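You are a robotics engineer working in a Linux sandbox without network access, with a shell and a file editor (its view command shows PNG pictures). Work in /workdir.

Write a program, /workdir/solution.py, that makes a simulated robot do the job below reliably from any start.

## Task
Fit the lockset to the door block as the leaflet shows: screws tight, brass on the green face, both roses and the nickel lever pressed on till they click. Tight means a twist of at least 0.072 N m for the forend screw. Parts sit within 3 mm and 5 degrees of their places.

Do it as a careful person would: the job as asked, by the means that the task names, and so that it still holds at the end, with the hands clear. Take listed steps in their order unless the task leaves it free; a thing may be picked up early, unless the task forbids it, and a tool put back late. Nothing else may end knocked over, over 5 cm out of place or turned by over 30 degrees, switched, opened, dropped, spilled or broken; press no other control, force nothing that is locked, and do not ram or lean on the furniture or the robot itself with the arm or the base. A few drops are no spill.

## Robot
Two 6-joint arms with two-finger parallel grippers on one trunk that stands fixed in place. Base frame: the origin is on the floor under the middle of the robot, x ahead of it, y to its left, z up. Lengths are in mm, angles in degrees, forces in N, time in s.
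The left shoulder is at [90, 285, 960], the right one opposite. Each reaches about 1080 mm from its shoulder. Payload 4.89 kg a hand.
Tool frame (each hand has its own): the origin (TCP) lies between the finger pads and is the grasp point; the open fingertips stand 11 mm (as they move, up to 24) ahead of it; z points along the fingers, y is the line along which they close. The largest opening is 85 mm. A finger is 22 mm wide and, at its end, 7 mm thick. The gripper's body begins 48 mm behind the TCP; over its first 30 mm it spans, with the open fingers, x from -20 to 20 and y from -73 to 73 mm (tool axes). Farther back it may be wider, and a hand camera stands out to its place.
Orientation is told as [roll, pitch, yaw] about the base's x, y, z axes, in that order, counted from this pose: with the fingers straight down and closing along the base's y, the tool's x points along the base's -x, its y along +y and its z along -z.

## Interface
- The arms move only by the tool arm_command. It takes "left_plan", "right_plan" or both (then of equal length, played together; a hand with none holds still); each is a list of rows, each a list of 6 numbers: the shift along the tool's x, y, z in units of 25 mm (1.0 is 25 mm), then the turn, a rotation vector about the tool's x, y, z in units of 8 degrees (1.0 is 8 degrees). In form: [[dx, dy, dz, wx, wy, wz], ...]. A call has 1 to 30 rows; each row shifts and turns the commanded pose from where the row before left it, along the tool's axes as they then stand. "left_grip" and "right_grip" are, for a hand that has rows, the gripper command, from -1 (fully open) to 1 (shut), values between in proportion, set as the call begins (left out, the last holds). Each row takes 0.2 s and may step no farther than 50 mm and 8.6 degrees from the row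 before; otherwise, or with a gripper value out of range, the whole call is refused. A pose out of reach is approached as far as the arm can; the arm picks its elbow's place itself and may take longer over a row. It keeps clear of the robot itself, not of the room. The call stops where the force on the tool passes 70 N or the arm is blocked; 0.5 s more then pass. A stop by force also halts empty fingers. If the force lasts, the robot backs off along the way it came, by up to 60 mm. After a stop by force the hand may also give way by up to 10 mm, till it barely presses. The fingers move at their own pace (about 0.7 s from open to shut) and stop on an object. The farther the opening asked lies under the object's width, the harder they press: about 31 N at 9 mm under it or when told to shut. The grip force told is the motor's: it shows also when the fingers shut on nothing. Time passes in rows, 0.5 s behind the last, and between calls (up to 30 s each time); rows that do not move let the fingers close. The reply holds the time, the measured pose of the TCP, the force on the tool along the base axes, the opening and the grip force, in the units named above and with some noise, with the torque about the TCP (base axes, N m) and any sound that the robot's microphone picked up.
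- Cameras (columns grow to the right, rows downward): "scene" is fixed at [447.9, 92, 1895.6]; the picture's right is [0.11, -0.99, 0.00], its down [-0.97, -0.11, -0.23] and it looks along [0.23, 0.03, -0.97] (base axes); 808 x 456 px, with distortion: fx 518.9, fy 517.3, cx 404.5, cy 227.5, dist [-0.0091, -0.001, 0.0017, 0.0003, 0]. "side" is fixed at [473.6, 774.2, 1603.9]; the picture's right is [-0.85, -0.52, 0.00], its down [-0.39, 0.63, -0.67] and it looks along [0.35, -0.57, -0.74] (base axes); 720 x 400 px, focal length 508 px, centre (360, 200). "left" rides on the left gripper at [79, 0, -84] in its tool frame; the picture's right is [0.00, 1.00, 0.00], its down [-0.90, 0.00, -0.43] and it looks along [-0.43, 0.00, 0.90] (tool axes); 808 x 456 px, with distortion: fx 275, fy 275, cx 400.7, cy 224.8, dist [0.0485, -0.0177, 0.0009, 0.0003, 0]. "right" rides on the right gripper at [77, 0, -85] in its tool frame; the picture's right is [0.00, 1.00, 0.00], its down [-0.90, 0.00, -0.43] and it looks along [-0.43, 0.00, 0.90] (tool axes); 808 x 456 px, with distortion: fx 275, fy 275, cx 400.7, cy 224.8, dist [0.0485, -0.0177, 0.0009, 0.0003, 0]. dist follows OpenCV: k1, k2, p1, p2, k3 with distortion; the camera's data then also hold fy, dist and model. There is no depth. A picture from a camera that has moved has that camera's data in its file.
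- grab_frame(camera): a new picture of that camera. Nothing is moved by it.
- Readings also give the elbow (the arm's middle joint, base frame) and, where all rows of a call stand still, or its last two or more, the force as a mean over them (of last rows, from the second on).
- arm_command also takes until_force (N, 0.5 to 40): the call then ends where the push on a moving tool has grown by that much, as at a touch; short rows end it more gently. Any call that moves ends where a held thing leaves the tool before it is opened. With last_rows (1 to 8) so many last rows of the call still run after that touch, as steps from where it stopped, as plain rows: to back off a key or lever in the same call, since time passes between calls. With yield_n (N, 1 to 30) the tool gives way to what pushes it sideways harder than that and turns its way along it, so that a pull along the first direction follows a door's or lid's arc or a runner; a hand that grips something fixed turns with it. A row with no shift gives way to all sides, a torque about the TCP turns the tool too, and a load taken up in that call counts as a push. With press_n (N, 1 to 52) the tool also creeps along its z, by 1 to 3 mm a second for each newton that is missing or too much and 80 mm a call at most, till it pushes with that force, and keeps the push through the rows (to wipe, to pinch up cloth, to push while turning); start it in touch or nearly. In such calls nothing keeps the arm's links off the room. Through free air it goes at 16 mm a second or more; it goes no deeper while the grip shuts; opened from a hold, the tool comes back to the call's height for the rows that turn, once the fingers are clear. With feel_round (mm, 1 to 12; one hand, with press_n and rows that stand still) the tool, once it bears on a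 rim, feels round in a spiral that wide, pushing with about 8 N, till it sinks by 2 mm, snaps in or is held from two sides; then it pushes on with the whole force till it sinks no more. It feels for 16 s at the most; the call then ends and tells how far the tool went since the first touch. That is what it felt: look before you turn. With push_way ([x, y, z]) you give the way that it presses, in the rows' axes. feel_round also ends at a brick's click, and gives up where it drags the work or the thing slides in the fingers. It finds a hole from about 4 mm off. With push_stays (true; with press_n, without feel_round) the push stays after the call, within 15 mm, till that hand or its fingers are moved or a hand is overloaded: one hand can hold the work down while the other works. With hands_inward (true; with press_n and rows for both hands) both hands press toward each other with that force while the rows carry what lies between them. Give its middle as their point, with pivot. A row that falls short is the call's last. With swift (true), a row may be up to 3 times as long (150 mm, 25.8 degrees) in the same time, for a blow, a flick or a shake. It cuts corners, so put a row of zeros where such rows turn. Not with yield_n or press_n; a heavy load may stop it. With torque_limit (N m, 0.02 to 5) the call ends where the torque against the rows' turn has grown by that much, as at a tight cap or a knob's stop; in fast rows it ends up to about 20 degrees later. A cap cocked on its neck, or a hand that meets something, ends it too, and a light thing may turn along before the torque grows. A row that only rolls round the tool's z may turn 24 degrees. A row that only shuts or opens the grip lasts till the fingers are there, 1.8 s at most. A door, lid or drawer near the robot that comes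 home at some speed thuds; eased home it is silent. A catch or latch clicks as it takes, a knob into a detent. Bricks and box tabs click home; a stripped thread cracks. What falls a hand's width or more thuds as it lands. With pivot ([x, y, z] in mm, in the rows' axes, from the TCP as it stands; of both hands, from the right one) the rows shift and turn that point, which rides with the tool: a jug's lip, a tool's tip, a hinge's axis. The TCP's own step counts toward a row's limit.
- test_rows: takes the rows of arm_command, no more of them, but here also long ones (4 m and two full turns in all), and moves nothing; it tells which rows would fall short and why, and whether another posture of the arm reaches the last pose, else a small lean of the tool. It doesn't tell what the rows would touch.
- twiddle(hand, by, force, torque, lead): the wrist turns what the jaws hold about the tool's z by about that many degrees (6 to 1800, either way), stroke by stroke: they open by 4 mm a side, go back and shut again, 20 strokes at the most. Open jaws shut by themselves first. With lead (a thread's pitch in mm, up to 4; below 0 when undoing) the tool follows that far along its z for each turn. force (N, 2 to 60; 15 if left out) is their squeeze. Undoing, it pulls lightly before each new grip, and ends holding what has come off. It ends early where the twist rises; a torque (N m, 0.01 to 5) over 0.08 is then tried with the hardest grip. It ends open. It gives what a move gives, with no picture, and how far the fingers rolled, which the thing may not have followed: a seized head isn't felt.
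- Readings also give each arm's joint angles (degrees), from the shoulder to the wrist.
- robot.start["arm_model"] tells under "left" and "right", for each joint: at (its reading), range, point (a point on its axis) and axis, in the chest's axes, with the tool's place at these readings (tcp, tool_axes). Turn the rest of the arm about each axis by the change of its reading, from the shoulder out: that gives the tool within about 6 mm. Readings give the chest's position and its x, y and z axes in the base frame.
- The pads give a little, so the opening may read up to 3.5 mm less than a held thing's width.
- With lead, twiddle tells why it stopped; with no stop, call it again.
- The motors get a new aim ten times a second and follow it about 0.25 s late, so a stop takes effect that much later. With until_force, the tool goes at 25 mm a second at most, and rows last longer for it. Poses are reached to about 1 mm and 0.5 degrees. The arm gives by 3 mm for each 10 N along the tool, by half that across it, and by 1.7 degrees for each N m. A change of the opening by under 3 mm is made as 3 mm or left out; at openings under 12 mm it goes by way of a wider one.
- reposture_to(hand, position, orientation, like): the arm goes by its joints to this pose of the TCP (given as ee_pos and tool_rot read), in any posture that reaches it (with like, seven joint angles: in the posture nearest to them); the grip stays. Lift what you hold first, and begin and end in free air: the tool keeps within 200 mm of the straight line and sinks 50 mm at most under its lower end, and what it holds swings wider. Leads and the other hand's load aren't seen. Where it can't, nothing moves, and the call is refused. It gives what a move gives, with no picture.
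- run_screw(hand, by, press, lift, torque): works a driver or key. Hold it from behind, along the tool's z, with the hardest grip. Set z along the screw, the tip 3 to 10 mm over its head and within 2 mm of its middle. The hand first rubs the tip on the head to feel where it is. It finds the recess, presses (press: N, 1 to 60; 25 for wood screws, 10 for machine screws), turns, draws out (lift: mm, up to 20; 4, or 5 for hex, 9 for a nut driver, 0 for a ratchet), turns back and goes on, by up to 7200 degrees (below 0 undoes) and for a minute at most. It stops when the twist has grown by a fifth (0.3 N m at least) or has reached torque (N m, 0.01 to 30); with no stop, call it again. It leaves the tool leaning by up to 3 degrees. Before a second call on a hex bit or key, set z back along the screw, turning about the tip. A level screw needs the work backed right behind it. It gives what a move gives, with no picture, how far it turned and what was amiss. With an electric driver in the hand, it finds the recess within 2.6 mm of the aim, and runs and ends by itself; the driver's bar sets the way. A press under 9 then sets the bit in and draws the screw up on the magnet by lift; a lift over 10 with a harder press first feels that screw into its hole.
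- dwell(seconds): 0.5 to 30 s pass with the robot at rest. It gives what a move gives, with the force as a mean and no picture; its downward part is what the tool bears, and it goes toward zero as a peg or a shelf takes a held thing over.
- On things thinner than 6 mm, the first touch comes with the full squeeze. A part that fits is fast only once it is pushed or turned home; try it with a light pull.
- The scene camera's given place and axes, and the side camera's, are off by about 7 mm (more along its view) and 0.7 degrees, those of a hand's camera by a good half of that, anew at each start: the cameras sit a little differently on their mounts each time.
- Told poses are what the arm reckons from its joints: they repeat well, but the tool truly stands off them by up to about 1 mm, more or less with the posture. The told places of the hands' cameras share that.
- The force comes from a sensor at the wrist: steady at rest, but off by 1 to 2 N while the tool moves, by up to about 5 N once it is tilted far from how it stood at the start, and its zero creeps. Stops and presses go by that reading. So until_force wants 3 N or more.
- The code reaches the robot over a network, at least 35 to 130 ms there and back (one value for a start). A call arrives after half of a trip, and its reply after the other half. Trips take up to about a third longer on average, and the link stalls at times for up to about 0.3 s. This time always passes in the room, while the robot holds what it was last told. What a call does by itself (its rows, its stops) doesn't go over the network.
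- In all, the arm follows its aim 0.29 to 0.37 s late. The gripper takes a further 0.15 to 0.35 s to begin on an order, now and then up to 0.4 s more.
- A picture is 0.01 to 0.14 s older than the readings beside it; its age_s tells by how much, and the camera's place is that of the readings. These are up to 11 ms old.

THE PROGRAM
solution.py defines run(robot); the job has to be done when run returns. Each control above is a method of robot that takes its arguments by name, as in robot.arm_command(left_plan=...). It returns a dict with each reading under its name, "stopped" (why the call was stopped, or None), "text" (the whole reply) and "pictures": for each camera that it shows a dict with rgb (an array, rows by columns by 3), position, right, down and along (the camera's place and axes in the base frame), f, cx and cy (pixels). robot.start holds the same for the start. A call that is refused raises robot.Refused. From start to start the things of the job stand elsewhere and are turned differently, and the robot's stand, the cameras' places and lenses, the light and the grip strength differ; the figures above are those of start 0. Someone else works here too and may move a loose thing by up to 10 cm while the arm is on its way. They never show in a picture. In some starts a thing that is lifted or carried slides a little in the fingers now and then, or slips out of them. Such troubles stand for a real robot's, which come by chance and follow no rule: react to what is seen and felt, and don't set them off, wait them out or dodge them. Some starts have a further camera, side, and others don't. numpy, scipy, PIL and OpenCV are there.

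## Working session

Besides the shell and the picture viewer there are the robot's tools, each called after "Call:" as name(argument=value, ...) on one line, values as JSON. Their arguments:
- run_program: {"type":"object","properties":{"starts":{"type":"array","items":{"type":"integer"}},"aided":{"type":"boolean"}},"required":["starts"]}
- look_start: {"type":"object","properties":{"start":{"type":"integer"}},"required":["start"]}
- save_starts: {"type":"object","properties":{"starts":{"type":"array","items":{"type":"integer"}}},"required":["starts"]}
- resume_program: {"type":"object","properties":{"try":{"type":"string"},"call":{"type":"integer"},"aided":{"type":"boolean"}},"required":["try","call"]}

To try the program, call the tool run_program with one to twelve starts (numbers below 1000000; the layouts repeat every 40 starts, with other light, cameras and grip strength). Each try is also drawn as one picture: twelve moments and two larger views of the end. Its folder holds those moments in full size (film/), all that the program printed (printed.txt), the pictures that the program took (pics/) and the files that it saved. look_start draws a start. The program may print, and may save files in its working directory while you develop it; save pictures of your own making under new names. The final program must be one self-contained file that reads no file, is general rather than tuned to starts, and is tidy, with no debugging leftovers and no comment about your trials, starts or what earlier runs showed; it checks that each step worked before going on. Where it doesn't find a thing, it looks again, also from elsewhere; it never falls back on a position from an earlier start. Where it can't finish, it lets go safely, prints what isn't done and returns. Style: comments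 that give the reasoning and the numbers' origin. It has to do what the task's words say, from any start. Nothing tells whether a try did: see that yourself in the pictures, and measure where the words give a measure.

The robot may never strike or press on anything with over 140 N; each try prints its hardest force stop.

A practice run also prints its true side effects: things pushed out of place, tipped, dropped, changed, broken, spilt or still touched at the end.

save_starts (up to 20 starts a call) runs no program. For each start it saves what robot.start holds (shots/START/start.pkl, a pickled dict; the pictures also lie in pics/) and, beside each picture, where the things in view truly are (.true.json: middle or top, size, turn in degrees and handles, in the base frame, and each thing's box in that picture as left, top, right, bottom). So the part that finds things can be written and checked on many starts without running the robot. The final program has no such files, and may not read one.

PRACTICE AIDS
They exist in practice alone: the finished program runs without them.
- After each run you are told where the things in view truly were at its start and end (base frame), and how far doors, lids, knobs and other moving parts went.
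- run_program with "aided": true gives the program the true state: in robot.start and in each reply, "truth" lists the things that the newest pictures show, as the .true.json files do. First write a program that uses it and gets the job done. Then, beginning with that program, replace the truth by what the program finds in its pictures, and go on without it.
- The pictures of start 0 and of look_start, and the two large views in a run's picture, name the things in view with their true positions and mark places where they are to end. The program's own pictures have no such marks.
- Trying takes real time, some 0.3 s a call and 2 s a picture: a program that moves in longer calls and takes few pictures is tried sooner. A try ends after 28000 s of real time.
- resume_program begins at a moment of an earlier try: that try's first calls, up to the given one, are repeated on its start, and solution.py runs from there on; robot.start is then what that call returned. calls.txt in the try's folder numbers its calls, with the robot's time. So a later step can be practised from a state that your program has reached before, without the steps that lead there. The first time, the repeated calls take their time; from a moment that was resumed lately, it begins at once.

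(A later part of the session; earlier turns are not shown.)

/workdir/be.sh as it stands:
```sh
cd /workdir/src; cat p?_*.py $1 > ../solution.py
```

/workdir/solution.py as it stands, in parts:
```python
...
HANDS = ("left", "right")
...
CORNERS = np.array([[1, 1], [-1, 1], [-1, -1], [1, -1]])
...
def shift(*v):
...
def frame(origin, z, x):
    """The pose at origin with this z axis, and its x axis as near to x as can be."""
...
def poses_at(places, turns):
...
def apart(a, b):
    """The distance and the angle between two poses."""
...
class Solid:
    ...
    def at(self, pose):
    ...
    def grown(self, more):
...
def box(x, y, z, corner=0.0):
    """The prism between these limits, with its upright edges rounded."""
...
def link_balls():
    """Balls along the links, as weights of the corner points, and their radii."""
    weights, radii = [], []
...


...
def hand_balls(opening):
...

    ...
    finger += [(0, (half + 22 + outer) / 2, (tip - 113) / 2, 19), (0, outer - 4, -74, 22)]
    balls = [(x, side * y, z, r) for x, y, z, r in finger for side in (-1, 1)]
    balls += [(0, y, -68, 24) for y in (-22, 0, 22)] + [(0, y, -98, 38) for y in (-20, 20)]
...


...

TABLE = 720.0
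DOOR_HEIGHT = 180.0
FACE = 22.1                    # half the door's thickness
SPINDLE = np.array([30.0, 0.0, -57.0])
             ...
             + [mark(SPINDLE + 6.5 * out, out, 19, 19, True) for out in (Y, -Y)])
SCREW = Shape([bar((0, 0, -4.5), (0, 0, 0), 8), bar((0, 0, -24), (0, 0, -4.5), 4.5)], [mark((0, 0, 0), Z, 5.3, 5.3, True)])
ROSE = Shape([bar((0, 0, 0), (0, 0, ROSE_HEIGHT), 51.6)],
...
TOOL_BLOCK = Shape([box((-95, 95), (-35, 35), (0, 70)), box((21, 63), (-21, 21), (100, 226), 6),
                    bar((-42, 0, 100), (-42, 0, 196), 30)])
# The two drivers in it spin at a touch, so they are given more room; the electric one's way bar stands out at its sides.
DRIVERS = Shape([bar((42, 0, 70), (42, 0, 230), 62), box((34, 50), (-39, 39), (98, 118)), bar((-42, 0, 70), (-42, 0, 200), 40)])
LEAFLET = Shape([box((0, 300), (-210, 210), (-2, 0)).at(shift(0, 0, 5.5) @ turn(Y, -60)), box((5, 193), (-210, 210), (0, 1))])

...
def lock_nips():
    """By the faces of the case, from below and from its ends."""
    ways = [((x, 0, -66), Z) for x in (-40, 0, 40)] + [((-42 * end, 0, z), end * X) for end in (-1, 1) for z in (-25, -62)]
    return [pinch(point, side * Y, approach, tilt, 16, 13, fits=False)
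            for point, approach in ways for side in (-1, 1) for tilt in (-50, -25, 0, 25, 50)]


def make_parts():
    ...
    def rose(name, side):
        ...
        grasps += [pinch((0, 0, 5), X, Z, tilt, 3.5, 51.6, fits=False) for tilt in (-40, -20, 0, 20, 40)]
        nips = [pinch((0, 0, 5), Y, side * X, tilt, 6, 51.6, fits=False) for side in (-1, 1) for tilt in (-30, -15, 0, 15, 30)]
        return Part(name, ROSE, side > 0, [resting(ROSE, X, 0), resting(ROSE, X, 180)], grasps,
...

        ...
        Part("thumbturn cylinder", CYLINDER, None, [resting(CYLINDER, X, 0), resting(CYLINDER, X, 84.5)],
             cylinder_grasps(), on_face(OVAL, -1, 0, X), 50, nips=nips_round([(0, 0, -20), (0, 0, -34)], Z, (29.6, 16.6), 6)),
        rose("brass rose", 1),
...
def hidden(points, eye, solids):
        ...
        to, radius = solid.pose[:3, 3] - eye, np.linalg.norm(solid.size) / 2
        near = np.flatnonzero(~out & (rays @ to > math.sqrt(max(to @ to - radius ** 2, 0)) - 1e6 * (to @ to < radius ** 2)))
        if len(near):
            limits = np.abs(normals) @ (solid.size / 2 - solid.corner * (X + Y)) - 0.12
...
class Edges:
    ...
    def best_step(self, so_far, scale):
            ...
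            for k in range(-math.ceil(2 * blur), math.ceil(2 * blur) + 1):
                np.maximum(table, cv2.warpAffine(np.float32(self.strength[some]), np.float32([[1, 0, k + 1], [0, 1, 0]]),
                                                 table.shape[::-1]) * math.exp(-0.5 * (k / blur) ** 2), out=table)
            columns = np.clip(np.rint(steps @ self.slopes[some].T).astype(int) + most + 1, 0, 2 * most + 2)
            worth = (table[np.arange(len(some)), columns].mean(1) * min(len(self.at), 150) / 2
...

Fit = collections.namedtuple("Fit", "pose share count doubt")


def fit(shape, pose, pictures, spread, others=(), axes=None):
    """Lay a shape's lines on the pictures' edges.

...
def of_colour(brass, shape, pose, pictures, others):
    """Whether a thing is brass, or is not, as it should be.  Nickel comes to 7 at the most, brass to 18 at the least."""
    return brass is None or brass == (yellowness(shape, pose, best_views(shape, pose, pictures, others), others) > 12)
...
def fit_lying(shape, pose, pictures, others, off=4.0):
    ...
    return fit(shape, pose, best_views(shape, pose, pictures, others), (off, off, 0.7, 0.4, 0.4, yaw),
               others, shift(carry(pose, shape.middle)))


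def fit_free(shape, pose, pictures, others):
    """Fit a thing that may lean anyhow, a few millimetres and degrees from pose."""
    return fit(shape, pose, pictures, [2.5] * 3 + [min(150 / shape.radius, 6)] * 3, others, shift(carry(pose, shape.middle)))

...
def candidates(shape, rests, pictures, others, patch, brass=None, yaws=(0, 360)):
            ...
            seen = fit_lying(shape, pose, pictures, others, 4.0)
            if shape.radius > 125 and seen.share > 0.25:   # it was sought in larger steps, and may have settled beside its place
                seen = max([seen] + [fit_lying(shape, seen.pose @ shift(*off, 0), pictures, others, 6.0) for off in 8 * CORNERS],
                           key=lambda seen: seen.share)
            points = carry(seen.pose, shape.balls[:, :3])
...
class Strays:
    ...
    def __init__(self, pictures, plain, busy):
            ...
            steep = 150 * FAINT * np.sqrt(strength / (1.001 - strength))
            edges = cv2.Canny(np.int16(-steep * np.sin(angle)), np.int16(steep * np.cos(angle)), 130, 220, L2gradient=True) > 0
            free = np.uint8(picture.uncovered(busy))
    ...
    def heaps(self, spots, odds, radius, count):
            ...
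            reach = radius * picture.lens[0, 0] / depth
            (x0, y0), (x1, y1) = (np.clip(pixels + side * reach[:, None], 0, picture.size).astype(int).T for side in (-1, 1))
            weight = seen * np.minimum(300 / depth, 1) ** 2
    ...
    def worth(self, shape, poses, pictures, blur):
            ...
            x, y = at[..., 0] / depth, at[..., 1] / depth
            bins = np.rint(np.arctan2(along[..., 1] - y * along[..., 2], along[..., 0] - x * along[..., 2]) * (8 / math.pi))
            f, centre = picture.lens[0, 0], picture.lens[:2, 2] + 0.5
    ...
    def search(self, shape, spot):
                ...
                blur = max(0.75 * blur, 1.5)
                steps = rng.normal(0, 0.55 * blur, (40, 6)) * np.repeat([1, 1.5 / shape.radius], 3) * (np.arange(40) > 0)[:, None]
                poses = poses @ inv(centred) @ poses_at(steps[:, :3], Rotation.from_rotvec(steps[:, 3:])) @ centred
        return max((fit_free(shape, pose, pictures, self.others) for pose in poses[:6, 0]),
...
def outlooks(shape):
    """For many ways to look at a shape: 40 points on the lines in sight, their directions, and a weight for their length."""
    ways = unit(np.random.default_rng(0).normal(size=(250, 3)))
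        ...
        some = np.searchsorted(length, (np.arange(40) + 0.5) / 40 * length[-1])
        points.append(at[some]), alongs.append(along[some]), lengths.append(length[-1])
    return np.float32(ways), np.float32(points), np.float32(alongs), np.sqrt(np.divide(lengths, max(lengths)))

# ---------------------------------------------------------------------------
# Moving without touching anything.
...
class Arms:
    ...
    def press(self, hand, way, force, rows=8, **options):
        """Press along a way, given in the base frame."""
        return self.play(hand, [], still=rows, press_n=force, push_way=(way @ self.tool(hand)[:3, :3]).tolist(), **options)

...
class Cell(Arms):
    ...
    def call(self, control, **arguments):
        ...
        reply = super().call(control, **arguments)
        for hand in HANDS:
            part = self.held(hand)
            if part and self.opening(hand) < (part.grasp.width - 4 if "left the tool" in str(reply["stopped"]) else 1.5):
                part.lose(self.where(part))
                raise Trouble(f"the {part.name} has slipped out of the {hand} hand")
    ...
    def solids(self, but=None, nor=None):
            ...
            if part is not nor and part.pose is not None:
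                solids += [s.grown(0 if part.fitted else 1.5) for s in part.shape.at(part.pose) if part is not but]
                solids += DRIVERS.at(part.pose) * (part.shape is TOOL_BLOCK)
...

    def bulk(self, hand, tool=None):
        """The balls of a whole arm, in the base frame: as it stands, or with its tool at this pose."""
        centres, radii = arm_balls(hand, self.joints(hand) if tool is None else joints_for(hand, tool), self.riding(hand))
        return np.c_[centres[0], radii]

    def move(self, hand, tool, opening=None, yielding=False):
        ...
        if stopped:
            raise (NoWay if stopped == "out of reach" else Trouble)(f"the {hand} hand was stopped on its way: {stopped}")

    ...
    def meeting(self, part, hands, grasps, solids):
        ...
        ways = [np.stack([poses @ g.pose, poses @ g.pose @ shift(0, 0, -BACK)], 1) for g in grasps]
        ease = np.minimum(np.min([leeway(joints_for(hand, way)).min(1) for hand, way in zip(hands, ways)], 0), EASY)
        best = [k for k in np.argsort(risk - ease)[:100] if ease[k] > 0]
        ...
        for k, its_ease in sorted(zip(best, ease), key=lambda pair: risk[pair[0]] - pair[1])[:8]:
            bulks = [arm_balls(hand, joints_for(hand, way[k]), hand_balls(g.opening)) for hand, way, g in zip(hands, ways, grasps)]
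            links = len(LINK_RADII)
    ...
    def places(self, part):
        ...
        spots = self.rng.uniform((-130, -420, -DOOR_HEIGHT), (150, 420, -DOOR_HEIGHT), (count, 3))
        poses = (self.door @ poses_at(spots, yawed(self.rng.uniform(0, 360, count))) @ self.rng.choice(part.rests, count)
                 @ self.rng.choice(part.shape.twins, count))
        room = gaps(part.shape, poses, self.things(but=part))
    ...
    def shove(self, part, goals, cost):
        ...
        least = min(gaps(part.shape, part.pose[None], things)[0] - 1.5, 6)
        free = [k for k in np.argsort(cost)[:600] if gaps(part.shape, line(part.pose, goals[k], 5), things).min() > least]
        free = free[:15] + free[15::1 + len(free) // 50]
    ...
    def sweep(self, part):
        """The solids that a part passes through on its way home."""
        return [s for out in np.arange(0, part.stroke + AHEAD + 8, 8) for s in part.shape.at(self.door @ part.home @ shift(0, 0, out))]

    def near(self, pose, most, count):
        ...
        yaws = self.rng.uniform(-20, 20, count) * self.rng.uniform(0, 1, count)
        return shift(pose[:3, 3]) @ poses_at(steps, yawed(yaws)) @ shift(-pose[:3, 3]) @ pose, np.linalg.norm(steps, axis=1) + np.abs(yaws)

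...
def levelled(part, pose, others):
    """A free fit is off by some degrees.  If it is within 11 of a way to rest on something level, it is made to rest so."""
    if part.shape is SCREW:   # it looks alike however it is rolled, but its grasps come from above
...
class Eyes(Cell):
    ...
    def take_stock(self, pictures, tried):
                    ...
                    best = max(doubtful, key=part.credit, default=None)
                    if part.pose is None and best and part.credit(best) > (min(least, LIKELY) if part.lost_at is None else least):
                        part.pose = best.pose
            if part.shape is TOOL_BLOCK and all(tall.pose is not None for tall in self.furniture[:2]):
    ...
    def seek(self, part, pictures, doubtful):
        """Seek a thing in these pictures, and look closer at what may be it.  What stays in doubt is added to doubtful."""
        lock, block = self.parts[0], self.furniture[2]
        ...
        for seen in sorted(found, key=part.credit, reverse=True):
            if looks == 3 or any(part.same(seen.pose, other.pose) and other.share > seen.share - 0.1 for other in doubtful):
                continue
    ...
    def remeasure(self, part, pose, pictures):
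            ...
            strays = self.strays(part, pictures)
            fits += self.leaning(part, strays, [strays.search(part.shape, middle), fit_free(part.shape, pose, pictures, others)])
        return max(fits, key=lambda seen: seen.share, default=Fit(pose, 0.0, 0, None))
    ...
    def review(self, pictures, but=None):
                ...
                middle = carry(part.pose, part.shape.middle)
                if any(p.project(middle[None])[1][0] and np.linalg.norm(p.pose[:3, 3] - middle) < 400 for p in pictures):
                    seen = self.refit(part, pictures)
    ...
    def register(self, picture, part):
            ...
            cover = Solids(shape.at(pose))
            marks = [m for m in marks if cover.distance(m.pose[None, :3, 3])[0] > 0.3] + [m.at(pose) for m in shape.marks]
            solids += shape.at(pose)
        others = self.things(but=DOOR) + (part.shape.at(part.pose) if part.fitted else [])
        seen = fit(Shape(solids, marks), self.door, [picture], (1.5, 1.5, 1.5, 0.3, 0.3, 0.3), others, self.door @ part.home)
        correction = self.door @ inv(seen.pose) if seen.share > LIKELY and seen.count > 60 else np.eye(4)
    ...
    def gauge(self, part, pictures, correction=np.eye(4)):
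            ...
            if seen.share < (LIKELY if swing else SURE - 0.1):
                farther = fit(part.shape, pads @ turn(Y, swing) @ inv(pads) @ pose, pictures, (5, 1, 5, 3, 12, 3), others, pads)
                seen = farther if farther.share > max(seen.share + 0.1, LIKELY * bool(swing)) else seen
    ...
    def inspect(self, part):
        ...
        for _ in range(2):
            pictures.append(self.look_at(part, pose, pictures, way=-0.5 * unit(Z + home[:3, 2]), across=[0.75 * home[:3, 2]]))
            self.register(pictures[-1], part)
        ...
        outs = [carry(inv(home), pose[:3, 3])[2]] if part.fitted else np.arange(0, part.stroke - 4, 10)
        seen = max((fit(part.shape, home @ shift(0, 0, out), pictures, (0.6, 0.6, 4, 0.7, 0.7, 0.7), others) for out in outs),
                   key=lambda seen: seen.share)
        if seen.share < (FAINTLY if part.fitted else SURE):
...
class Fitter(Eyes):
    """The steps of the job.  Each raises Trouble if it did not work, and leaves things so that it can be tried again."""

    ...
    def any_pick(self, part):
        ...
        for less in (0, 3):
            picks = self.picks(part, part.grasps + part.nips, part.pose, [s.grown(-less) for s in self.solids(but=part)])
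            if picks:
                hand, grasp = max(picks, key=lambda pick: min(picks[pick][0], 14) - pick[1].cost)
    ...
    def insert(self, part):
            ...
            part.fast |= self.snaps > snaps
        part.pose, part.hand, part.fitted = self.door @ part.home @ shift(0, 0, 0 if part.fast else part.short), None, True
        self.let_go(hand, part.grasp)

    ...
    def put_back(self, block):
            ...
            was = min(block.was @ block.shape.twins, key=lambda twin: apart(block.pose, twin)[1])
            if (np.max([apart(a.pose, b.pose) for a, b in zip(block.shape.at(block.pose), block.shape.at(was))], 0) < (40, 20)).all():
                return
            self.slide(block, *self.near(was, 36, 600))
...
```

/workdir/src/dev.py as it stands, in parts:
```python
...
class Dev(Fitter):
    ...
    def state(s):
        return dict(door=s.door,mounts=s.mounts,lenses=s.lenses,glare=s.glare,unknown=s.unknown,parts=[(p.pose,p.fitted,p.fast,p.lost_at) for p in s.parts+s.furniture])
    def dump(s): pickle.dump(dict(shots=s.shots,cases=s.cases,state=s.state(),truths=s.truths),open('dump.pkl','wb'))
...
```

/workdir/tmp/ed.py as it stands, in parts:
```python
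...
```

```bash
cd /workdir; cp solution.py tmp/before.py; cd tmp; cat > e16.py <<'EOF'
from ed import *
def wrap(f,start,cut,indent=None):
    """break the line that begins with start before cut"""
    L=open(f).read().split('\n'); k=[i for i,l in enumerate(L) if l.strip().startswith(start) and len(l)>120]; assert len(k)==1,(start,k)
    l=L[k[0]]; j=l.rindex(cut); head=l[:j].rstrip()
    if indent is None:
        st=[]
        for i,c in enumerate(head):
            if c in '([{': st.append(i)
            elif c in ')]}': st.pop()
        indent=st[-1]+1
    L[k[0]:k[0]+1]=[head,' '*indent+l[j:]]; open(f,'w').write('\n'.join(L))
wrap(P2,'SCREW = Shape','[mark(')
sub(P2,"# The two drivers in it spin at a touch, so they are given more room; the electric one's way bar stands out at its sides.","# The two drivers in it spin at a touch, so they get more room; the electric one's way bar stands out at its sides.")
wrap(P2,'DRIVERS =','bar((-42')
wrap(P2,'LEAFLET =','box((5, 193')
sub(P2,"for x in (-40, 0, 40)] + [((-42","for x in (-40, 0, 40)]\n    ways += [((-42")
wrap(P2,'nips = [pinch((0, 0, 5), Y','for side in')
wrap(P2,'cylinder_grasps(), on_face','nips=',13)
sub(P3,"""        near = np.flatnonzero(~out & (rays @ to > math.sqrt(max(to @ to - radius ** 2, 0)) - 1e6 * (to @ to < radius ** 2)))
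""","""        toward = rays @ to > (math.sqrt(to @ to - radius ** 2) if to @ to >= radius ** 2 else -math.inf)
        near = np.flatnonzero(~out & toward)   # only the rays through the ball round the solid need be tested
""")
sub(P3,"""                np.maximum(table, cv2.warpAffine(np.float32(self.strength[some]), np.float32([[1, 0, k + 1], [0, 1, 0]]),
                                                 table.shape[::-1]) * math.exp(-0.5 * (k / blur) ** 2), out=table)
""","""                moved = cv2.warpAffine(np.float32(self.strength[some]), np.float32([[1, 0, k + 1], [0, 1, 0]]),
                                       table.shape[::-1])
                np.maximum(table, moved * math.exp(-0.5 * (k / blur) ** 2), out=table)
""")
sub(P3,'"""Whether a thing is brass, or is not, as it should be.  Nickel comes to 7 at the most, brass to 18 at the least."""','"""Whether a thing is brass, or is not, as it should be.  Nickel\'s yellowness is under 7, that of brass over 18."""')
wrap(P3,'return fit(shape, pose, pictures, [2.5]','others, shift')
sub(P3,"""            if shape.radius > 125 and seen.share > 0.25:   # it was sought in larger steps, and may have settled beside its place
""","""            # A large thing was sought in larger steps, and may have settled beside its place.
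            if shape.radius > 125 and seen.share > 0.25:
""")
sub(P3,"""6.0) for off in 8 * CORNERS],
                           key=lambda""","""6.0)
                                     for off in 8 * CORNERS], key=lambda""")
wrap(P3,'edges = cv2.Canny','130, 220')
wrap(P3,'(x0, y0), (x1, y1)','for side in')
wrap(P3,'bins = np.rint(np.arctan2(along','along[..., 0] - x')
sub(P3," * (np.arange(40) > 0)[:, None]\n","\n                steps[0] = 0\n")
sub(P3,'"""For many ways to look at a shape: 40 points on the lines in sight, their directions, and a weight for their length."""','"""For many ways to look at a shape: 40 points on the lines in sight, their directions, and the lines\' weight."""')
sub(P3,"        points.append(at[some]), alongs.append(along[some]), lengths.append(length[-1])\n","        points.append(at[some])\n        alongs.append(along[some])\n        lengths.append(length[-1])\n")
sub(P3,'"pose share count doubt")\n\n\n\n','"pose share count doubt")\n\n\n') if '"pose share count doubt")\n\n\n\n' in open(P3).read() else None
sub(P4,"""        return self.play(hand, [], still=rows, press_n=force, push_way=(way @ self.tool(hand)[:3, :3]).tolist(), **options)""","""        push_way = (way @ self.tool(hand)[:3, :3]).tolist()
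        return self.play(hand, [], still=rows, press_n=force, push_way=push_way, **options)""")
sub(P5,"""        for hand in HANDS:
            part = self.held(hand)
            if part and self.opening(hand) < (part.grasp.width - 4 if "left the tool" in str(reply["stopped"]) else 1.5):
""","""        told = "left the tool" in str(reply["stopped"])
        for hand in HANDS:
            part = self.held(hand)
            if part and self.opening(hand) < (part.grasp.width - 4 if told else 1.5):
""")
sub(P5,'''    def bulk(self, hand, tool=None):
        """The balls of a whole arm, in the base frame: as it stands, or with its tool at this pose."""
        centres, radii = arm_balls(hand, self.joints(hand) if tool is None else joints_for(hand, tool), self.riding(hand))
''','''    def bulk(self, hand):
        """The balls of a whole arm as it stands, in the base frame."""
        centres, radii = arm_balls(hand, self.joints(hand), self.riding(hand))
''')
sub(P5,'''            raise (NoWay if stopped == "out of reach" else Trouble)(f"the {hand} hand was stopped on its way: {stopped}")''','''            kind = NoWay if stopped == "out of reach" else Trouble
            raise kind(f"the {hand} hand was stopped on its way: {stopped}")''')
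wrap(P5,'bulks = [arm_balls','for hand, way')
sub(P5,"""count))) @ self.rng.choice(part.rests, count)
                 @ self.rng""","""count)))
                 @ self.rng.choice(part.rests, count) @ self.rng""")
wrap(P5,'free = [k for k in np.argsort(cost)','if gaps')
wrap(P5,'return [s for out in','for s in part')
sub(P5,"""        return shift(pose[:3, 3]) @ poses_at(steps, yawed(yaws)) @ shift(-pose[:3, 3]) @ pose, np.linalg""","""        poses = shift(pose[:3, 3]) @ poses_at(steps, yawed(yaws)) @ shift(-pose[:3, 3]) @ pose
        return poses, np.linalg""")
sub(P6,'"""A free fit is off by some degrees.  If it is within 11 of a way to rest on something level, it is made to rest so."""','"""A free fit is off by some degrees.  Within 11 of a way to rest on something level, it is made to rest so."""')
sub(P6,"""                    if part.pose is None and best and part.credit(best) > (min(least, LIKELY) if part.lost_at is None else least):
""","""                    enough = min(least, LIKELY) if part.lost_at is None else least
                    if part.pose is None and best and part.credit(best) > enough:
""")
sub(P6,'"""Seek a thing in these pictures, and look closer at what may be it.  What stays in doubt is added to doubtful."""','"""Seek a thing in these pictures, and look closer at what may be it.  What stays in doubt joins doubtful."""')
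wrap(P6,'if looks == 3','for other in')
wrap(P6,'fits += self.leaning(part, strays, [strays.search(part.shape, middle)','fit_free')
wrap(P6,'if any(p.project(middle','for p in')
sub(P6,"> 0.3] + [m.at(pose) for m in shape.marks]\n","> 0.3]\n            marks += [m.at(pose) for m in shape.marks]\n")
wrap(P6,'seen = fit(Shape(solids','others, self.door')
wrap(P6,'farther = fit(','(5, 1, 5')
wrap(P6,'pictures.append(self.look_at(part, pose, pictures, way','across=')
sub(P6,"""others) for out in outs),
                   key=lambda""","""others)
                    for out in outs), key=lambda""")
sub(P7,'"""The steps of the job.  Each raises Trouble if it did not work, and leaves things so that it can be tried again."""','"""The steps of the job.  Each raises Trouble if it did not work, and can then be tried again."""')
sub(P7,"""            picks = self.picks(part, part.grasps + part.nips, part.pose, [s.grown(-less) for s in self.solids(but=part)])
""","""            solids = [s.grown(-less) for s in self.solids(but=part)]
            picks = self.picks(part, part.grasps + part.nips, part.pose, solids)
""")
sub(P7,"""        part.pose, part.hand, part.fitted = self.door @ part.home @ shift(0, 0, 0 if part.fast else part.short), None, True
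""","""        part.pose = self.door @ part.home @ shift(0, 0, 0 if part.fast else part.short)
        part.hand, part.fitted = None, True
""")
sub(P7,"""            if (np.max([apart(a.pose, b.pose) for a, b in zip(block.shape.at(block.pose), block.shape.at(was))], 0) < (40, 20)).all():
""","""            moves = [apart(a.pose, b.pose) for a, b in zip(block.shape.at(block.pose), block.shape.at(was))]
            if (np.max(moves, 0) < (40, 20)).all():
""")
sub(P1,'''"""Balls along the links, as weights of the corner points, and their radii."""''','''"""Balls along the links, as weights of the corner points, and their radii, which were measured in pictures."""''')
sub(P2,"TABLE = 720.0\nDOOR_HEIGHT = 180.0\n","TABLE = 720.0                  # over the floor, as the fingertips feel it\nDOOR_HEIGHT = 180.0            # of the door's upper edge over the table\n")
for f in (P0,P1,P2,P3,P4,P5,P6,P7):
    s=re.sub(r'\n{4,}','\n\n\n',open(f).read().strip('\n'))+'\n'
    open(f,'w').write(('' if f==P0 else '\n\n')+s)
open('e_0.py','w').write('')
EOF
python e16.py; cd ..; grep -n "bulk(" src/p?_*.py src/dev.py | grep -v "def " | cut -c1-140; sh be.sh e_0.py; python tmp/lint.py; awk 'length>120' solution.py; python - <<'EOF'
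import ast,difflib
def u(f):
    t=ast.parse(open(f).read())
    for n in ast.walk(t):
        if isinstance(n,(ast.FunctionDef,ast.ClassDef,ast.Module)) and ast.get_docstring(n): n.body=n.body[1:] or [ast.Pass()]
    return ast.unparse(t).split('\n')
print('\n'.join(l[:170] for l in difflib.unified_diff(u('/workdir/tmp/before.py'),u('/workdir/solution.py'),n=0,lineterm='') if l[0] in '+-'))
EOF
```

```text
src/p5_plan.py:101:            space = Space(hand, balls, self.solids(), self.bulk(other))
src/p5_plan.py:281:        other = self.bulk(OTHER[hand]) if self.busy(OTHER[hand]) else None
src/p6_eyes.py:92:            space = Space(hand, self.riding(hand, opening), self.solids(), self.bulk(other) if busy else None)
unused top run
unused local clearance {'fingers'}
0 2490 ', ".join(left) + "." if left else "The lockset is fitted.")\n'
--- 
+++ 
-    ways = [((x, 0, -66), Z) for x in (-40, 0, 40)] + [((-42 * end, 0, z), end * X) for end in (-1, 1) for z in (-25, -62)]
+    ways = [((x, 0, -66), Z) for x in (-40, 0, 40)]
+    ways += [((-42 * end, 0, z), end * X) for end in (-1, 1) for z in (-25, -62)]
-        near = np.flatnonzero(~out & (rays @ to > math.sqrt(max(to @ to - radius ** 2, 0)) - 1000000.0 * (to @ to < radius ** 2)))
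+        toward = rays @ to > (math.sqrt(to @ to - radius ** 2) if to @ to >= radius ** 2 else -math.inf)
+        near = np.flatnonzero(~out & toward)
-                np.maximum(table, cv2.warpAffine(np.float32(self.strength[some]), np.float32([[1, 0, k + 1], [0, 1, 0]]), table.shape[::-1]) * math.exp(-0.5 * (k / blur)
+                moved = cv2.warpAffine(np.float32(self.strength[some]), np.float32([[1, 0, k + 1], [0, 1, 0]]), table.shape[::-1])
+                np.maximum(table, moved * math.exp(-0.5 * (k / blur) ** 2), out=table)
-                steps = rng.normal(0, 0.55 * blur, (40, 6)) * np.repeat([1, 1.5 / shape.radius], 3) * (np.arange(40) > 0)[:, None]
+                steps = rng.normal(0, 0.55 * blur, (40, 6)) * np.repeat([1, 1.5 / shape.radius], 3)
+                steps[0] = 0
-        (points.append(at[some]), alongs.append(along[some]), lengths.append(length[-1]))
+        points.append(at[some])
+        alongs.append(along[some])
+        lengths.append(length[-1])
-        return self.play(hand, [], still=rows, press_n=force, push_way=(way @ self.tool(hand)[:3, :3]).tolist(), **options)
+        push_way = (way @ self.tool(hand)[:3, :3]).tolist()
+        return self.play(hand, [], still=rows, press_n=force, push_way=push_way, **options)
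+        told = 'left the tool' in str(reply['stopped'])
-            if part and self.opening(hand) < (part.grasp.width - 4 if 'left the tool' in str(reply['stopped']) else 1.5):
+            if part and self.opening(hand) < (part.grasp.width - 4 if told else 1.5):
-    def bulk(self, hand, tool=None):
-        centres, radii = arm_balls(hand, self.joints(hand) if tool is None else joints_for(hand, tool), self.riding(hand))
+    def bulk(self, hand):
+        centres, radii = arm_balls(hand, self.joints(hand), self.riding(hand))
-            raise (NoWay if stopped == 'out of reach' else Trouble)(f'the {hand} hand was stopped on its way: {stopped}')
+            kind = NoWay if stopped == 'out of reach' else Trouble
+            raise kind(f'the {hand} hand was stopped on its way: {stopped}')
-        return (shift(pose[:3, 3]) @ poses_at(steps, yawed(yaws)) @ shift(-pose[:3, 3]) @ pose, np.linalg.norm(steps, axis=1) + np.abs(yaws))
+        poses = shift(pose[:3, 3]) @ poses_at(steps, yawed(yaws)) @ shift(-pose[:3, 3]) @ pose
+        return (poses, np.linalg.norm(steps, axis=1) + np.abs(yaws))
-                    if part.pose is None and best and (part.credit(best) > (min(least, LIKELY) if part.lost_at is None else least)):
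+                    enough = min(least, LIKELY) if part.lost_at is None else least
+                    if part.pose is None and best and (part.credit(best) > enough):
-            marks = [m for m in marks if cover.distance(m.pose[None, :3, 3])[0] > 0.3] + [m.at(pose) for m in shape.marks]
+            marks = [m for m in marks if cover.distance(m.pose[None, :3, 3])[0] > 0.3]
+            marks += [m.at(pose) for m in shape.marks]
-            picks = self.picks(part, part.grasps + part.nips, part.pose, [s.grown(-less) for s in self.solids(but=part)])
+            solids = [s.grown(-less) for s in self.solids(but=part)]
+            picks = self.picks(part, part.grasps + part.nips, part.pose, solids)
-        part.pose, part.hand, part.fitted = (self.door @ part.home @ shift(0, 0, 0 if part.fast else part.short), None, True)
+        part.pose = self.door @ part.home @ shift(0, 0, 0 if part.fast else part.short)
+        part.hand, part.fitted = (None, True)
-            if (np.max([apart(a.pose, b.pose) for a, b in zip(block.shape.at(block.pose), block.shape.at(was))], 0) < (40, 20)).all():
+            moves = [apart(a.pose, b.pose) for a, b in zip(block.shape.at(block.pose), block.shape.at(was))]
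+            if (np.max(moves, 0) < (40, 20)).all():
```

```bash
cd /workdir; cp -r src src_bak11; cp solution.py clean_v1.py; sh be.sh dev.py
```

```text
(no output)
```

Call:
run_program(starts=[100,101,102,103,104,105,106,107,108,109,110,111], aided=true)

```text
start 100: the program ran to its end; ended at 1985 s after 887 calls; force stops 0; side effects: none; picture: runs/078_start100/film.png
truly, at the start (base frame, mm): mortise lock middle [855.0, 284.0, 780.0], turned -118.0 degrees; brass lever middle [659.0, 252.0, 729.0], turned -13.0 degrees; thumbturn cylinder middle [795.0, -175.0, 757.0], turned -151.0 degrees; forend screw middle [801.0, 183.0, 723.0], turned 99.0 degrees; forend screw middle [621.0, -269.0, 723.0], turned 160.0 degrees; brass rose middle [914.0, 479.0, 725.0], turned -176.0 degrees; nickel rose middle [631.0, 53.0, 725.0], turned -84.0 degrees; nickel lever middle [704.0, -301.0, 729.0], turned -105.0 degrees; slotted block middle [855.0, 284.0, 742.0], turned -118.0 degrees
truly, at the end (base frame, mm): mortise lock middle [770.0, 80.0, 869.0], turned -90.0 degrees; brass lever middle [800.0, 97.0, 797.0], turned -97.0 degrees; thumbturn cylinder middle [743.0, 67.0, 842.0], turned -90.0 degrees; forend screw middle [702.0, 80.0, 892.0], turned 137.0 degrees; forend screw middle [838.0, 80.0, 892.0], turned -130.0 degrees; brass rose middle [800.0, 107.0, 843.0], turned 180.0 degrees; nickel rose middle [800.0, 53.0, 843.0], turned 180.0 degrees; nickel lever middle [800.0, 19.0, 797.0], turned -3.0 degrees
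truly, parts that move: way bar (green end pushed in: it drives in; red: o slides from -5 (shut) to 5 (open) mm: 5 at the start, 5 to 5 on the way, 5 at the end; electric cross screwdriver shaft turns from 0 (shut) to 360 (open) degrees: -0 at the start, -0 to -0 on the way, -0 at the end
Trouble: there is no free way for the left hand.
Trouble: the nickel lever has slipped out of the left hand.
LEFT [] time 1985.4 calls 886 pics 90 cpu 85
OFF [] grip 37.6

start 101: the program ran to its end; ended at 1900 s after 835 calls; force stops 0; side effects: none; picture: runs/078_start101/film.png
truly, at the start (base frame, mm): mortise lock middle [845.0, 143.0, 780.0], turned -70.0 degrees; brass lever middle [664.0, 196.0, 729.0], turned 6.0 degrees; thumbturn cylinder middle [612.0, -132.0, 757.0], turned -49.0 degrees; forend screw middle [766.0, -496.0, 723.0], turned -71.0 degrees; forend screw middle [694.0, 96.0, 723.0], turned 94.0 degrees; brass rose middle [716.0, 377.0, 725.0], turned -8.0 degrees; nickel rose middle [957.0, -110.0, 725.0], turned 30.0 degrees; nickel lever middle [675.0, -360.0, 729.0], turned -77.0 degrees; drilled block middle [680.0, -200.0, 729.0], turned -90.0 degrees
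truly, at the end (base frame, mm): mortise lock middle [770.0, -20.0, 869.0], turned -90.0 degrees; brass lever middle [800.0, -3.0, 797.0], turned -81.0 degrees; thumbturn cylinder middle [743.0, -33.0, 842.0], turned 90.0 degrees; forend screw middle [838.0, -20.0, 892.0], turned -164.0 degrees; forend screw middle [702.0, -20.0, 892.0], turned 115.0 degrees; brass rose middle [800.0, 7.0, 843.0], turned 0.0 degrees; nickel rose middle [800.0, -47.0, 843.0], turned 0.0 degrees; nickel lever middle [799.0, -81.0, 797.0], turned -178.0 degrees
truly, parts that move: way bar (green end pushed in: it drives in; red: o slides from -5 (shut) to 5 (open) mm: 5 at the start, 5 to 5 on the way, 5 at the end; electric cross screwdriver shaft turns from 0 (shut) to 360 (open) degrees: -0 at the start, -0 to -0 on the way, -0 at the end
LEFT [] time 1900.1 calls 834 pics 75 cpu 57
OFF [] grip 37.5

start 102: the program ran to its end; ended at 1909 s after 879 calls; force stops 0; side effects: none; picture: runs/078_start102/film.png
truly, at the start (base frame, mm): mortise lock middle [872.0, 173.0, 780.0], turned -97.0 degrees; brass lever middle [698.0, 234.0, 729.0], turned -17.0 degrees; thumbturn cylinder middle [641.0, 118.0, 757.0], turned 100.0 degrees; forend screw middle [927.0, -8.0, 723.0], turned -93.0 degrees; forend screw middle [746.0, -78.0, 723.0], turned 178.0 degrees; brass rose middle [670.0, 422.0, 725.0], turned -1.0 degrees; nickel rose middle [594.0, -62.0, 725.0], turned -144.0 degrees; nickel lever middle [656.0, -323.0, 729.0], turned -76.0 degrees
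truly, at the end (base frame, mm): mortise lock middle [770.0, 30.0, 869.0], turned -90.0 degrees; brass lever middle [800.0, 46.0, 797.0], turned -105.0 degrees; thumbturn cylinder middle [743.0, 17.0, 842.0], turned -90.0 degrees; forend screw middle [702.0, 30.0, 892.0], turned 122.0 degrees; forend screw middle [838.0, 30.0, 892.0], turned 108.0 degrees; brass rose middle [800.0, 57.0, 843.0], turned 0.0 degrees; nickel rose middle [800.0, 2.0, 843.0], turned 179.0 degrees; nickel lever middle [800.0, -32.0, 798.0], turned -29.0 degrees
truly, parts that move: way bar (green end pushed in: it drives in; red: o slides from -5 (shut) to 5 (open) mm: 5 at the start, 5 to 5 on the way, 5 at the end; electric cross screwdriver shaft turns from 0 (shut) to 360 (open) degrees: -0 at the start, -0 to -0 on the way, -0 at the end
Trouble: the thumbturn cylinder has slipped out of the right hand.
LEFT [] time 1908.7 calls 878 pics 89 cpu 67
OFF [] grip 38.5

start 103: the program ran to its end; ended at 2108 s after 941 calls; force stops 0; side effects: none; picture: runs/078_start103/film.png
truly, at the start (base frame, mm): mortise lock middle [920.0, 152.0, 780.0], turned -83.0 degrees; brass lever middle [753.0, 251.0, 729.0], turned -1.0 degrees; thumbturn cylinder middle [810.0, -224.0, 757.0], turned 134.0 degrees; forend screw middle [995.0, -45.0, 723.0], turned -39.0 degrees; forend screw middle [699.0, 80.0, 723.0], turned -162.0 degrees; brass rose middle [876.0, 338.0, 725.0], turned 48.0 degrees; nickel rose middle [820.0, -130.0, 725.0], turned 134.0 degrees; nickel lever middle [748.0, -400.0, 729.0], turned -117.0 degrees
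truly, at the end (base frame, mm): mortise lock middle [820.0, -20.0, 869.0], turned -90.0 degrees; brass lever middle [850.0, -3.0, 797.0], turned -99.0 degrees; thumbturn cylinder middle [793.0, -33.0, 842.0], turned -90.0 degrees; forend screw middle [888.0, -20.0, 892.0], turned -131.0 degrees; forend screw middle [752.0, -20.0, 892.0], turned 122.0 degrees; brass rose middle [850.0, 7.0, 843.0], turned 0.0 degrees; nickel rose middle [850.0, -47.0, 843.0], turned 0.0 degrees; nickel lever middle [850.0, -81.0, 797.0], turned -3.0 degrees
truly, parts that move: way bar (green end pushed in: it drives in; red: o slides from -5 (shut) to 5 (open) mm: 5 at the start, 5 to 5 on the way, 5 at the end; electric cross screwdriver shaft turns from 0 (shut) to 360 (open) degrees: -0 at the start, -0 to -0 on the way, -0 at the end
LEFT [] time 2107.6 calls 940 pics 82 cpu 61
OFF [] grip 34.5

start 104: the program ran to its end; ended at 1781 s after 815 calls; force stops 0; side effects: none; picture: runs/078_start104/film.png
truly, at the start (base frame, mm): mortise lock middle [760.0, 266.0, 780.0], turned -95.0 degrees; brass lever middle [665.0, 413.0, 729.0], turned 8.0 degrees; thumbturn cylinder middle [741.0, -138.0, 757.0], turned 23.0 degrees; forend screw middle [748.0, -191.0, 723.0], turned -176.0 degrees; forend screw middle [795.0, -73.0, 723.0], turned -97.0 degrees; brass rose middle [786.0, 429.0, 725.0], turned 105.0 degrees; nickel rose middle [737.0, 14.0, 725.0], turned 48.0 degrees; nickel lever middle [622.0, -209.0, 729.0], turned -81.0 degrees
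truly, at the end (base frame, mm): mortise lock middle [720.0, 130.0, 869.0], turned -90.0 degrees; brass lever middle [749.0, 147.0, 797.0], turned -94.0 degrees; thumbturn cylinder middle [693.0, 117.0, 842.0], turned 90.0 degrees; forend screw middle [652.0, 130.0, 892.0], turned 154.0 degrees; forend screw middle [788.0, 130.0, 892.0], turned -130.0 degrees; brass rose middle [750.0, 157.0, 842.0], turned -180.0 degrees; nickel rose middle [750.0, 103.0, 843.0], turned 180.0 degrees; nickel lever middle [752.0, 69.0, 797.0], turned -7.0 degrees
truly, parts that move: way bar (green end pushed in: it drives in; red: o slides from -5 (shut) to 5 (open) mm: 5 at the start, 5 to 5 on the way, 5 at the end; electric cross screwdriver shaft turns from 0 (shut) to 360 (open) degrees: -0 at the start, -0 to -0 on the way, -0 at the end
LEFT [] time 1781.1 calls 814 pics 82 cpu 71
OFF ['nickel leverE[-2.9  0.5  1.2]'] grip 45.6

start 105: the program ran to its end; ended at 2048 s after 948 calls; force stops 0; side effects: none; picture: runs/078_start105/film.png
truly, at the start (base frame, mm): mortise lock middle [873.0, 206.0, 780.0], turned -90.0 degrees; brass lever middle [710.0, 262.0, 729.0], turned 7.0 degrees; thumbturn cylinder middle [622.0, 40.0, 757.0], turned 111.0 degrees; forend screw middle [801.0, -222.0, 723.0], turned -115.0 degrees; forend screw middle [911.0, -17.0, 723.0], turned -36.0 degrees; brass rose middle [848.0, 415.0, 725.0], turned 81.0 degrees; nickel rose middle [766.0, -45.0, 725.0], turned -20.0 degrees; nickel lever middle [621.0, -275.0, 729.0], turned -96.0 degrees
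truly, at the end (base frame, mm): mortise lock middle [770.0, 80.0, 869.0], turned -90.0 degrees; brass lever middle [800.0, 97.0, 797.0], turned -81.0 degrees; thumbturn cylinder middle [743.0, 67.0, 842.0], turned 90.0 degrees; forend screw middle [838.0, 80.0, 892.0], turned -132.0 degrees; forend screw middle [702.0, 80.0, 892.0], turned 127.0 degrees; brass rose middle [800.0, 107.0, 843.0], turned 180.0 degrees; nickel rose middle [800.0, 53.0, 843.0], turned 0.0 degrees; nickel lever middle [799.0, 19.0, 797.0], turned -178.0 degrees
truly, parts that move: way bar (green end pushed in: it drives in; red: o slides from -5 (shut) to 5 (open) mm: 5 at the start, 5 to 5 on the way, 5 at the end; electric cross screwdriver shaft turns from 0 (shut) to 360 (open) degrees: -0 at the start, -0.2 to -0 on the way, -0.2 at the end
Trouble: the near forend screw has slipped out of the right hand.
Trouble: the thumbturn cylinder has slipped out of the right hand.
Trouble: the brass rose has slipped out of the left hand.
Trouble: the right hand got no proper hold of the nickel lever.
LEFT [] time 2047.7 calls 947 pics 100 cpu 96
OFF [] grip 40.8

start 106: the program ran to its end; ended at 1846 s after 879 calls; force stops 1, the hardest at 108 N; side effects: none; picture: runs/078_start106/film.png
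truly, at the start (base frame, mm): mortise lock middle [857.0, 69.0, 780.0], turned -85.0 degrees; brass lever middle [746.0, 247.0, 729.0], turned 7.0 degrees; thumbturn cylinder middle [608.0, 81.0, 757.0], turned 86.0 degrees; forend screw middle [601.0, -267.0, 723.0], turned -132.0 degrees; forend screw middle [597.0, -86.0, 723.0], turned -173.0 degrees; brass rose middle [885.0, 184.0, 725.0], turned -170.0 degrees; nickel rose middle [766.0, -223.0, 725.0], turned -128.0 degrees; nickel lever middle [716.0, -411.0, 729.0], turned -103.0 degrees
truly, at the end (base frame, mm): mortise lock middle [770.0, -70.0, 869.0], turned -90.0 degrees; brass lever middle [800.0, -53.0, 797.0], turned -93.0 degrees; thumbturn cylinder middle [743.0, -83.0, 842.0], turned 90.0 degrees; forend screw middle [702.0, -70.0, 892.0], turned 151.0 degrees; forend screw middle [838.0, -70.0, 892.0], turned 80.0 degrees; brass rose middle [800.0, -43.0, 843.0], turned 180.0 degrees; nickel rose middle [800.0, -97.0, 843.0], turned -180.0 degrees; nickel lever middle [801.0, -131.0, 797.0], turned -8.0 degrees
truly, parts that move: way bar (green end pushed in: it drives in; red: o slides from -5 (shut) to 5 (open) mm: 5 at the start, 5 to 5 on the way, 5 at the end; electric cross screwdriver shaft turns from 0 (shut) to 360 (open) degrees: -0 at the start, -0 to -0 on the way, -0 at the end
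LEFT [] time 1845.9 calls 878 pics 76 cpu 62
OFF [] grip 28.5

start 107: the program ran to its end; ended at 1953 s after 872 calls; force stops 0; side effects: none; picture: runs/078_start107/film.png
truly, at the start (base frame, mm): mortise lock middle [807.0, 259.0, 780.0], turned -116.0 degrees; brass lever middle [615.0, 247.0, 729.0], turned -5.0 degrees; thumbturn cylinder middle [700.0, -61.0, 757.0], turned -125.0 degrees; forend screw middle [697.0, 115.0, 723.0], turned -18.0 degrees; forend screw middle [735.0, -173.0, 723.0], turned 121.0 degrees; brass rose middle [679.0, 497.0, 725.0], turned -68.0 degrees; nickel rose middle [761.0, 137.0, 725.0], turned 26.0 degrees; nickel lever middle [608.0, -368.0, 729.0], turned -82.0 degrees; electric cross screwdriver middle [802.0, -280.0, 879.0], turned -123.0 degrees; cross screwdriver middle [757.0, -350.0, 821.0], turned -123.0 degrees; way bar (green end pushed in: it drives in; red: o middle [798.0, -277.0, 828.0], slid to 5.0 (shut -5.0, open 5.0); drilled block middle [630.0, -150.0, 729.0], turned -90.0 degrees; electric cross screwdriver shaft middle [803.0, -280.0, 775.0], turned to -0.0 degrees (shut 0.0, open 360.0); slotted block middle [807.0, 259.0, 742.0], turned -116.0 degrees; tool block middle [780.0, -316.0, 755.0], turned -123.0 degrees
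truly, at the end (base frame, mm): mortise lock middle [720.0, 30.0, 869.0], turned -90.0 degrees; brass lever middle [750.0, 47.0, 797.0], turned -92.0 degrees; thumbturn cylinder middle [694.0, 17.0, 842.0], turned -90.0 degrees; forend screw middle [788.0, 30.0, 892.0], turned 114.0 degrees; forend screw middle [652.0, 30.0, 892.0], turned -174.0 degrees; brass rose middle [750.0, 57.0, 843.0], turned 0.0 degrees; nickel rose middle [750.0, 3.0, 843.0], turned 0.0 degrees; nickel lever middle [750.0, -31.0, 797.0], turned -6.0 degrees; cross screwdriver middle [757.0, -350.0, 821.0], turned -123.0 degrees
truly, parts that move: way bar (green end pushed in: it drives in; red: o slides from -5 (shut) to 5 (open) mm: 5 at the start, 5 to 5 on the way, 5 at the end; electric cross screwdriver shaft turns from 0 (shut) to 360 (open) degrees: -0 at the start, -0 to -0 on the way, -0 at the end
LEFT [] time 1952.7 calls 871 pics 78 cpu 100
OFF [] grip 38.7

start 108: the program ran to its end; ended at 1968 s after 831 calls; force stops 0; side effects: none; picture: runs/078_start108/film.png
truly, at the start (base frame, mm): mortise lock middle [824.0, 440.0, 780.0], turned -83.0 degrees; brass lever middle [644.0, 534.0, 729.0], turned -2.0 degrees; thumbturn cylinder middle [703.0, -24.0, 757.0], turned -54.0 degrees; forend screw middle [836.0, 374.0, 723.0], turned -95.0 degrees; forend screw middle [890.0, 257.0, 723.0], turned 9.0 degrees; brass rose middle [875.0, 556.0, 725.0], turned -5.0 degrees; nickel rose middle [639.0, 368.0, 725.0], turned 144.0 degrees; nickel lever middle [645.0, -159.0, 729.0], turned -60.0 degrees; electric cross screwdriver middle [838.0, -82.0, 879.0], turned -101.0 degrees
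truly, at the end (base frame, mm): mortise lock middle [720.0, 230.0, 869.0], turned -90.0 degrees; brass lever middle [750.0, 247.0, 797.0], turned -100.0 degrees; thumbturn cylinder middle [693.0, 217.0, 842.0], turned 90.0 degrees; forend screw middle [652.0, 230.0, 892.0], turned 127.0 degrees; forend screw middle [788.0, 230.0, 892.0], turned 39.0 degrees; brass rose middle [750.0, 257.0, 843.0], turned -180.0 degrees; nickel rose middle [750.0, 203.0, 843.0], turned 0.0 degrees; nickel lever middle [750.0, 169.0, 797.0], turned -2.0 degrees
truly, parts that move: way bar (green end pushed in: it drives in; red: o slides from -5 (shut) to 5 (open) mm: 5 at the start, 5 to 5 on the way, 5 at the end; electric cross screwdriver shaft turns from 0 (shut) to 360 (open) degrees: -0 at the start, -0 to -0 on the way, -0 at the end
LEFT [] time 1967.4 calls 830 pics 83 cpu 69
OFF [] grip 37.6

start 109: the program ran to its end; ended at 1801 s after 838 calls; force stops 0; side effects: none; picture: runs/078_start109/film.png
truly, at the start (base frame, mm): mortise lock middle [892.0, 269.0, 780.0], turned -99.0 degrees; brass lever middle [717.0, 349.0, 729.0], turned -5.0 degrees; thumbturn cylinder middle [695.0, 132.0, 757.0], turned -130.0 degrees; forend screw middle [983.0, 42.0, 723.0], turned 148.0 degrees; forend screw middle [716.0, 205.0, 723.0], turned 84.0 degrees; brass rose middle [981.0, 162.0, 725.0], turned -161.0 degrees; nickel rose middle [893.0, 174.0, 725.0], turned -167.0 degrees; nickel lever middle [841.0, -295.0, 729.0], turned -127.0 degrees
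truly, at the end (base frame, mm): mortise lock middle [820.0, 80.0, 869.0], turned -90.0 degrees; brass lever middle [850.0, 97.0, 797.0], turned -83.0 degrees; thumbturn cylinder middle [793.0, 67.0, 842.0], turned -90.0 degrees; forend screw middle [888.0, 80.0, 892.0], turned -152.0 degrees; forend screw middle [752.0, 80.0, 892.0], turned 123.0 degrees; brass rose middle [850.0, 107.0, 843.0], turned 0.0 degrees; nickel rose middle [850.0, 53.0, 843.0], turned 0.0 degrees; nickel lever middle [851.0, 19.0, 797.0], turned -175.0 degrees
truly, parts that move: way bar (green end pushed in: it drives in; red: o slides from -5 (shut) to 5 (open) mm: 5 at the start, 5 to 5 on the way, 5 at the end; electric cross screwdriver shaft turns from 0 (shut) to 360 (open) degrees: -0 at the start, -0 to -0 on the way, -0 at the end
Trouble: the nickel rose is not so held that it can be put home.
Trouble: the thumbturn cylinder is not so held that it can be put home.
Trouble: the thumbturn cylinder is not so held that it can be put home.
LEFT [] time 1800.4 calls 837 pics 105 cpu 71
OFF [] grip 41.6

start 110: the program ran to its end; ended at 1849 s after 861 calls; force stops 0; side effects: none; picture: runs/078_start110/film.png
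truly, at the start (base frame, mm): mortise lock middle [863.0, 357.0, 780.0], turned -60.0 degrees; brass lever middle [651.0, 424.0, 729.0], turned 2.0 degrees; thumbturn cylinder middle [636.0, -200.0, 757.0], turned -85.0 degrees; forend screw middle [857.0, 8.0, 723.0], turned -114.0 degrees; forend screw middle [749.0, 270.0, 723.0], turned 161.0 degrees; brass rose middle [812.0, 511.0, 725.0], turned -48.0 degrees; nickel rose middle [606.0, 59.0, 725.0], turned -90.0 degrees; nickel lever middle [741.0, -201.0, 729.0], turned -59.0 degrees; drilled block middle [680.0, -50.0, 729.0], turned -90.0 degrees; electric cross screwdriver middle [925.0, -186.0, 879.0], turned -112.0 degrees
truly, at the end (base frame, mm): mortise lock middle [770.0, 130.0, 869.0], turned -90.0 degrees; brass lever middle [800.0, 147.0, 797.0], turned -117.0 degrees; thumbturn cylinder middle [744.0, 117.0, 842.0], turned 90.0 degrees; forend screw middle [838.0, 130.0, 892.0], turned 98.0 degrees; forend screw middle [702.0, 130.0, 892.0], turned 141.0 degrees; brass rose middle [800.0, 157.0, 843.0], turned 0.0 degrees; nickel rose middle [800.0, 103.0, 843.0], turned 180.0 degrees; nickel lever middle [802.0, 69.0, 797.0], turned -1.0 degrees
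truly, parts that move: way bar (green end pushed in: it drives in; red: o slides from -5 (shut) to 5 (open) mm: 5 at the start, 5 to 5 on the way, 5 at the end; electric cross screwdriver shaft turns from 0 (shut) to 360 (open) degrees: -0 at the start, -0 to -0 on the way, -0 at the end
LEFT [] time 1848.5 calls 860 pics 76 cpu 55
OFF ['nickel leverE[-1.8  2.1  0.7]'] grip 40.5

start 111: the program ran to its end; ended at 1966 s after 901 calls; force stops 0; side effects: none; picture: runs/078_start111/film.png
truly, at the start (base frame, mm): mortise lock middle [798.0, 317.0, 780.0], turned -77.0 degrees; brass lever middle [627.0, 387.0, 729.0], turned -7.0 degrees; thumbturn cylinder middle [710.0, -2.0, 757.0], turned 108.0 degrees; forend screw middle [904.0, -5.0, 723.0], turned -49.0 degrees; forend screw middle [605.0, -311.0, 723.0], turned -138.0 degrees; brass rose middle [792.0, 495.0, 725.0], turned 91.0 degrees; nickel rose middle [777.0, -87.0, 725.0], turned 156.0 degrees; nickel lever middle [683.0, -245.0, 729.0], turned -91.0 degrees; drilled block middle [630.0, -50.0, 729.0], turned -90.0 degrees
truly, at the end (base frame, mm): mortise lock middle [720.0, 130.0, 869.0], turned -90.0 degrees; brass lever middle [750.0, 147.0, 797.0], turned -99.0 degrees; thumbturn cylinder middle [694.0, 117.0, 842.0], turned 90.0 degrees; forend screw middle [788.0, 130.0, 892.0], turned 70.0 degrees; forend screw middle [652.0, 130.0, 892.0], turned 170.0 degrees; brass rose middle [750.0, 157.0, 843.0], turned -180.0 degrees; nickel rose middle [750.0, 103.0, 843.0], turned 0.0 degrees; nickel lever middle [751.0, 69.0, 797.0], turned -1.0 degrees
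truly, parts that move: way bar (green end pushed in: it drives in; red: o slides from -5 (shut) to 5 (open) mm: 5 at the start, 5 to 5 on the way, 5 at the end; electric cross screwdriver shaft turns from 0 (shut) to 360 (open) degrees: -0 at the start, -0 to -0 on the way, -0 at the end
LEFT [] time 1965.7 calls 900 pics 83 cpu 63
OFF [] grip 30.8
```

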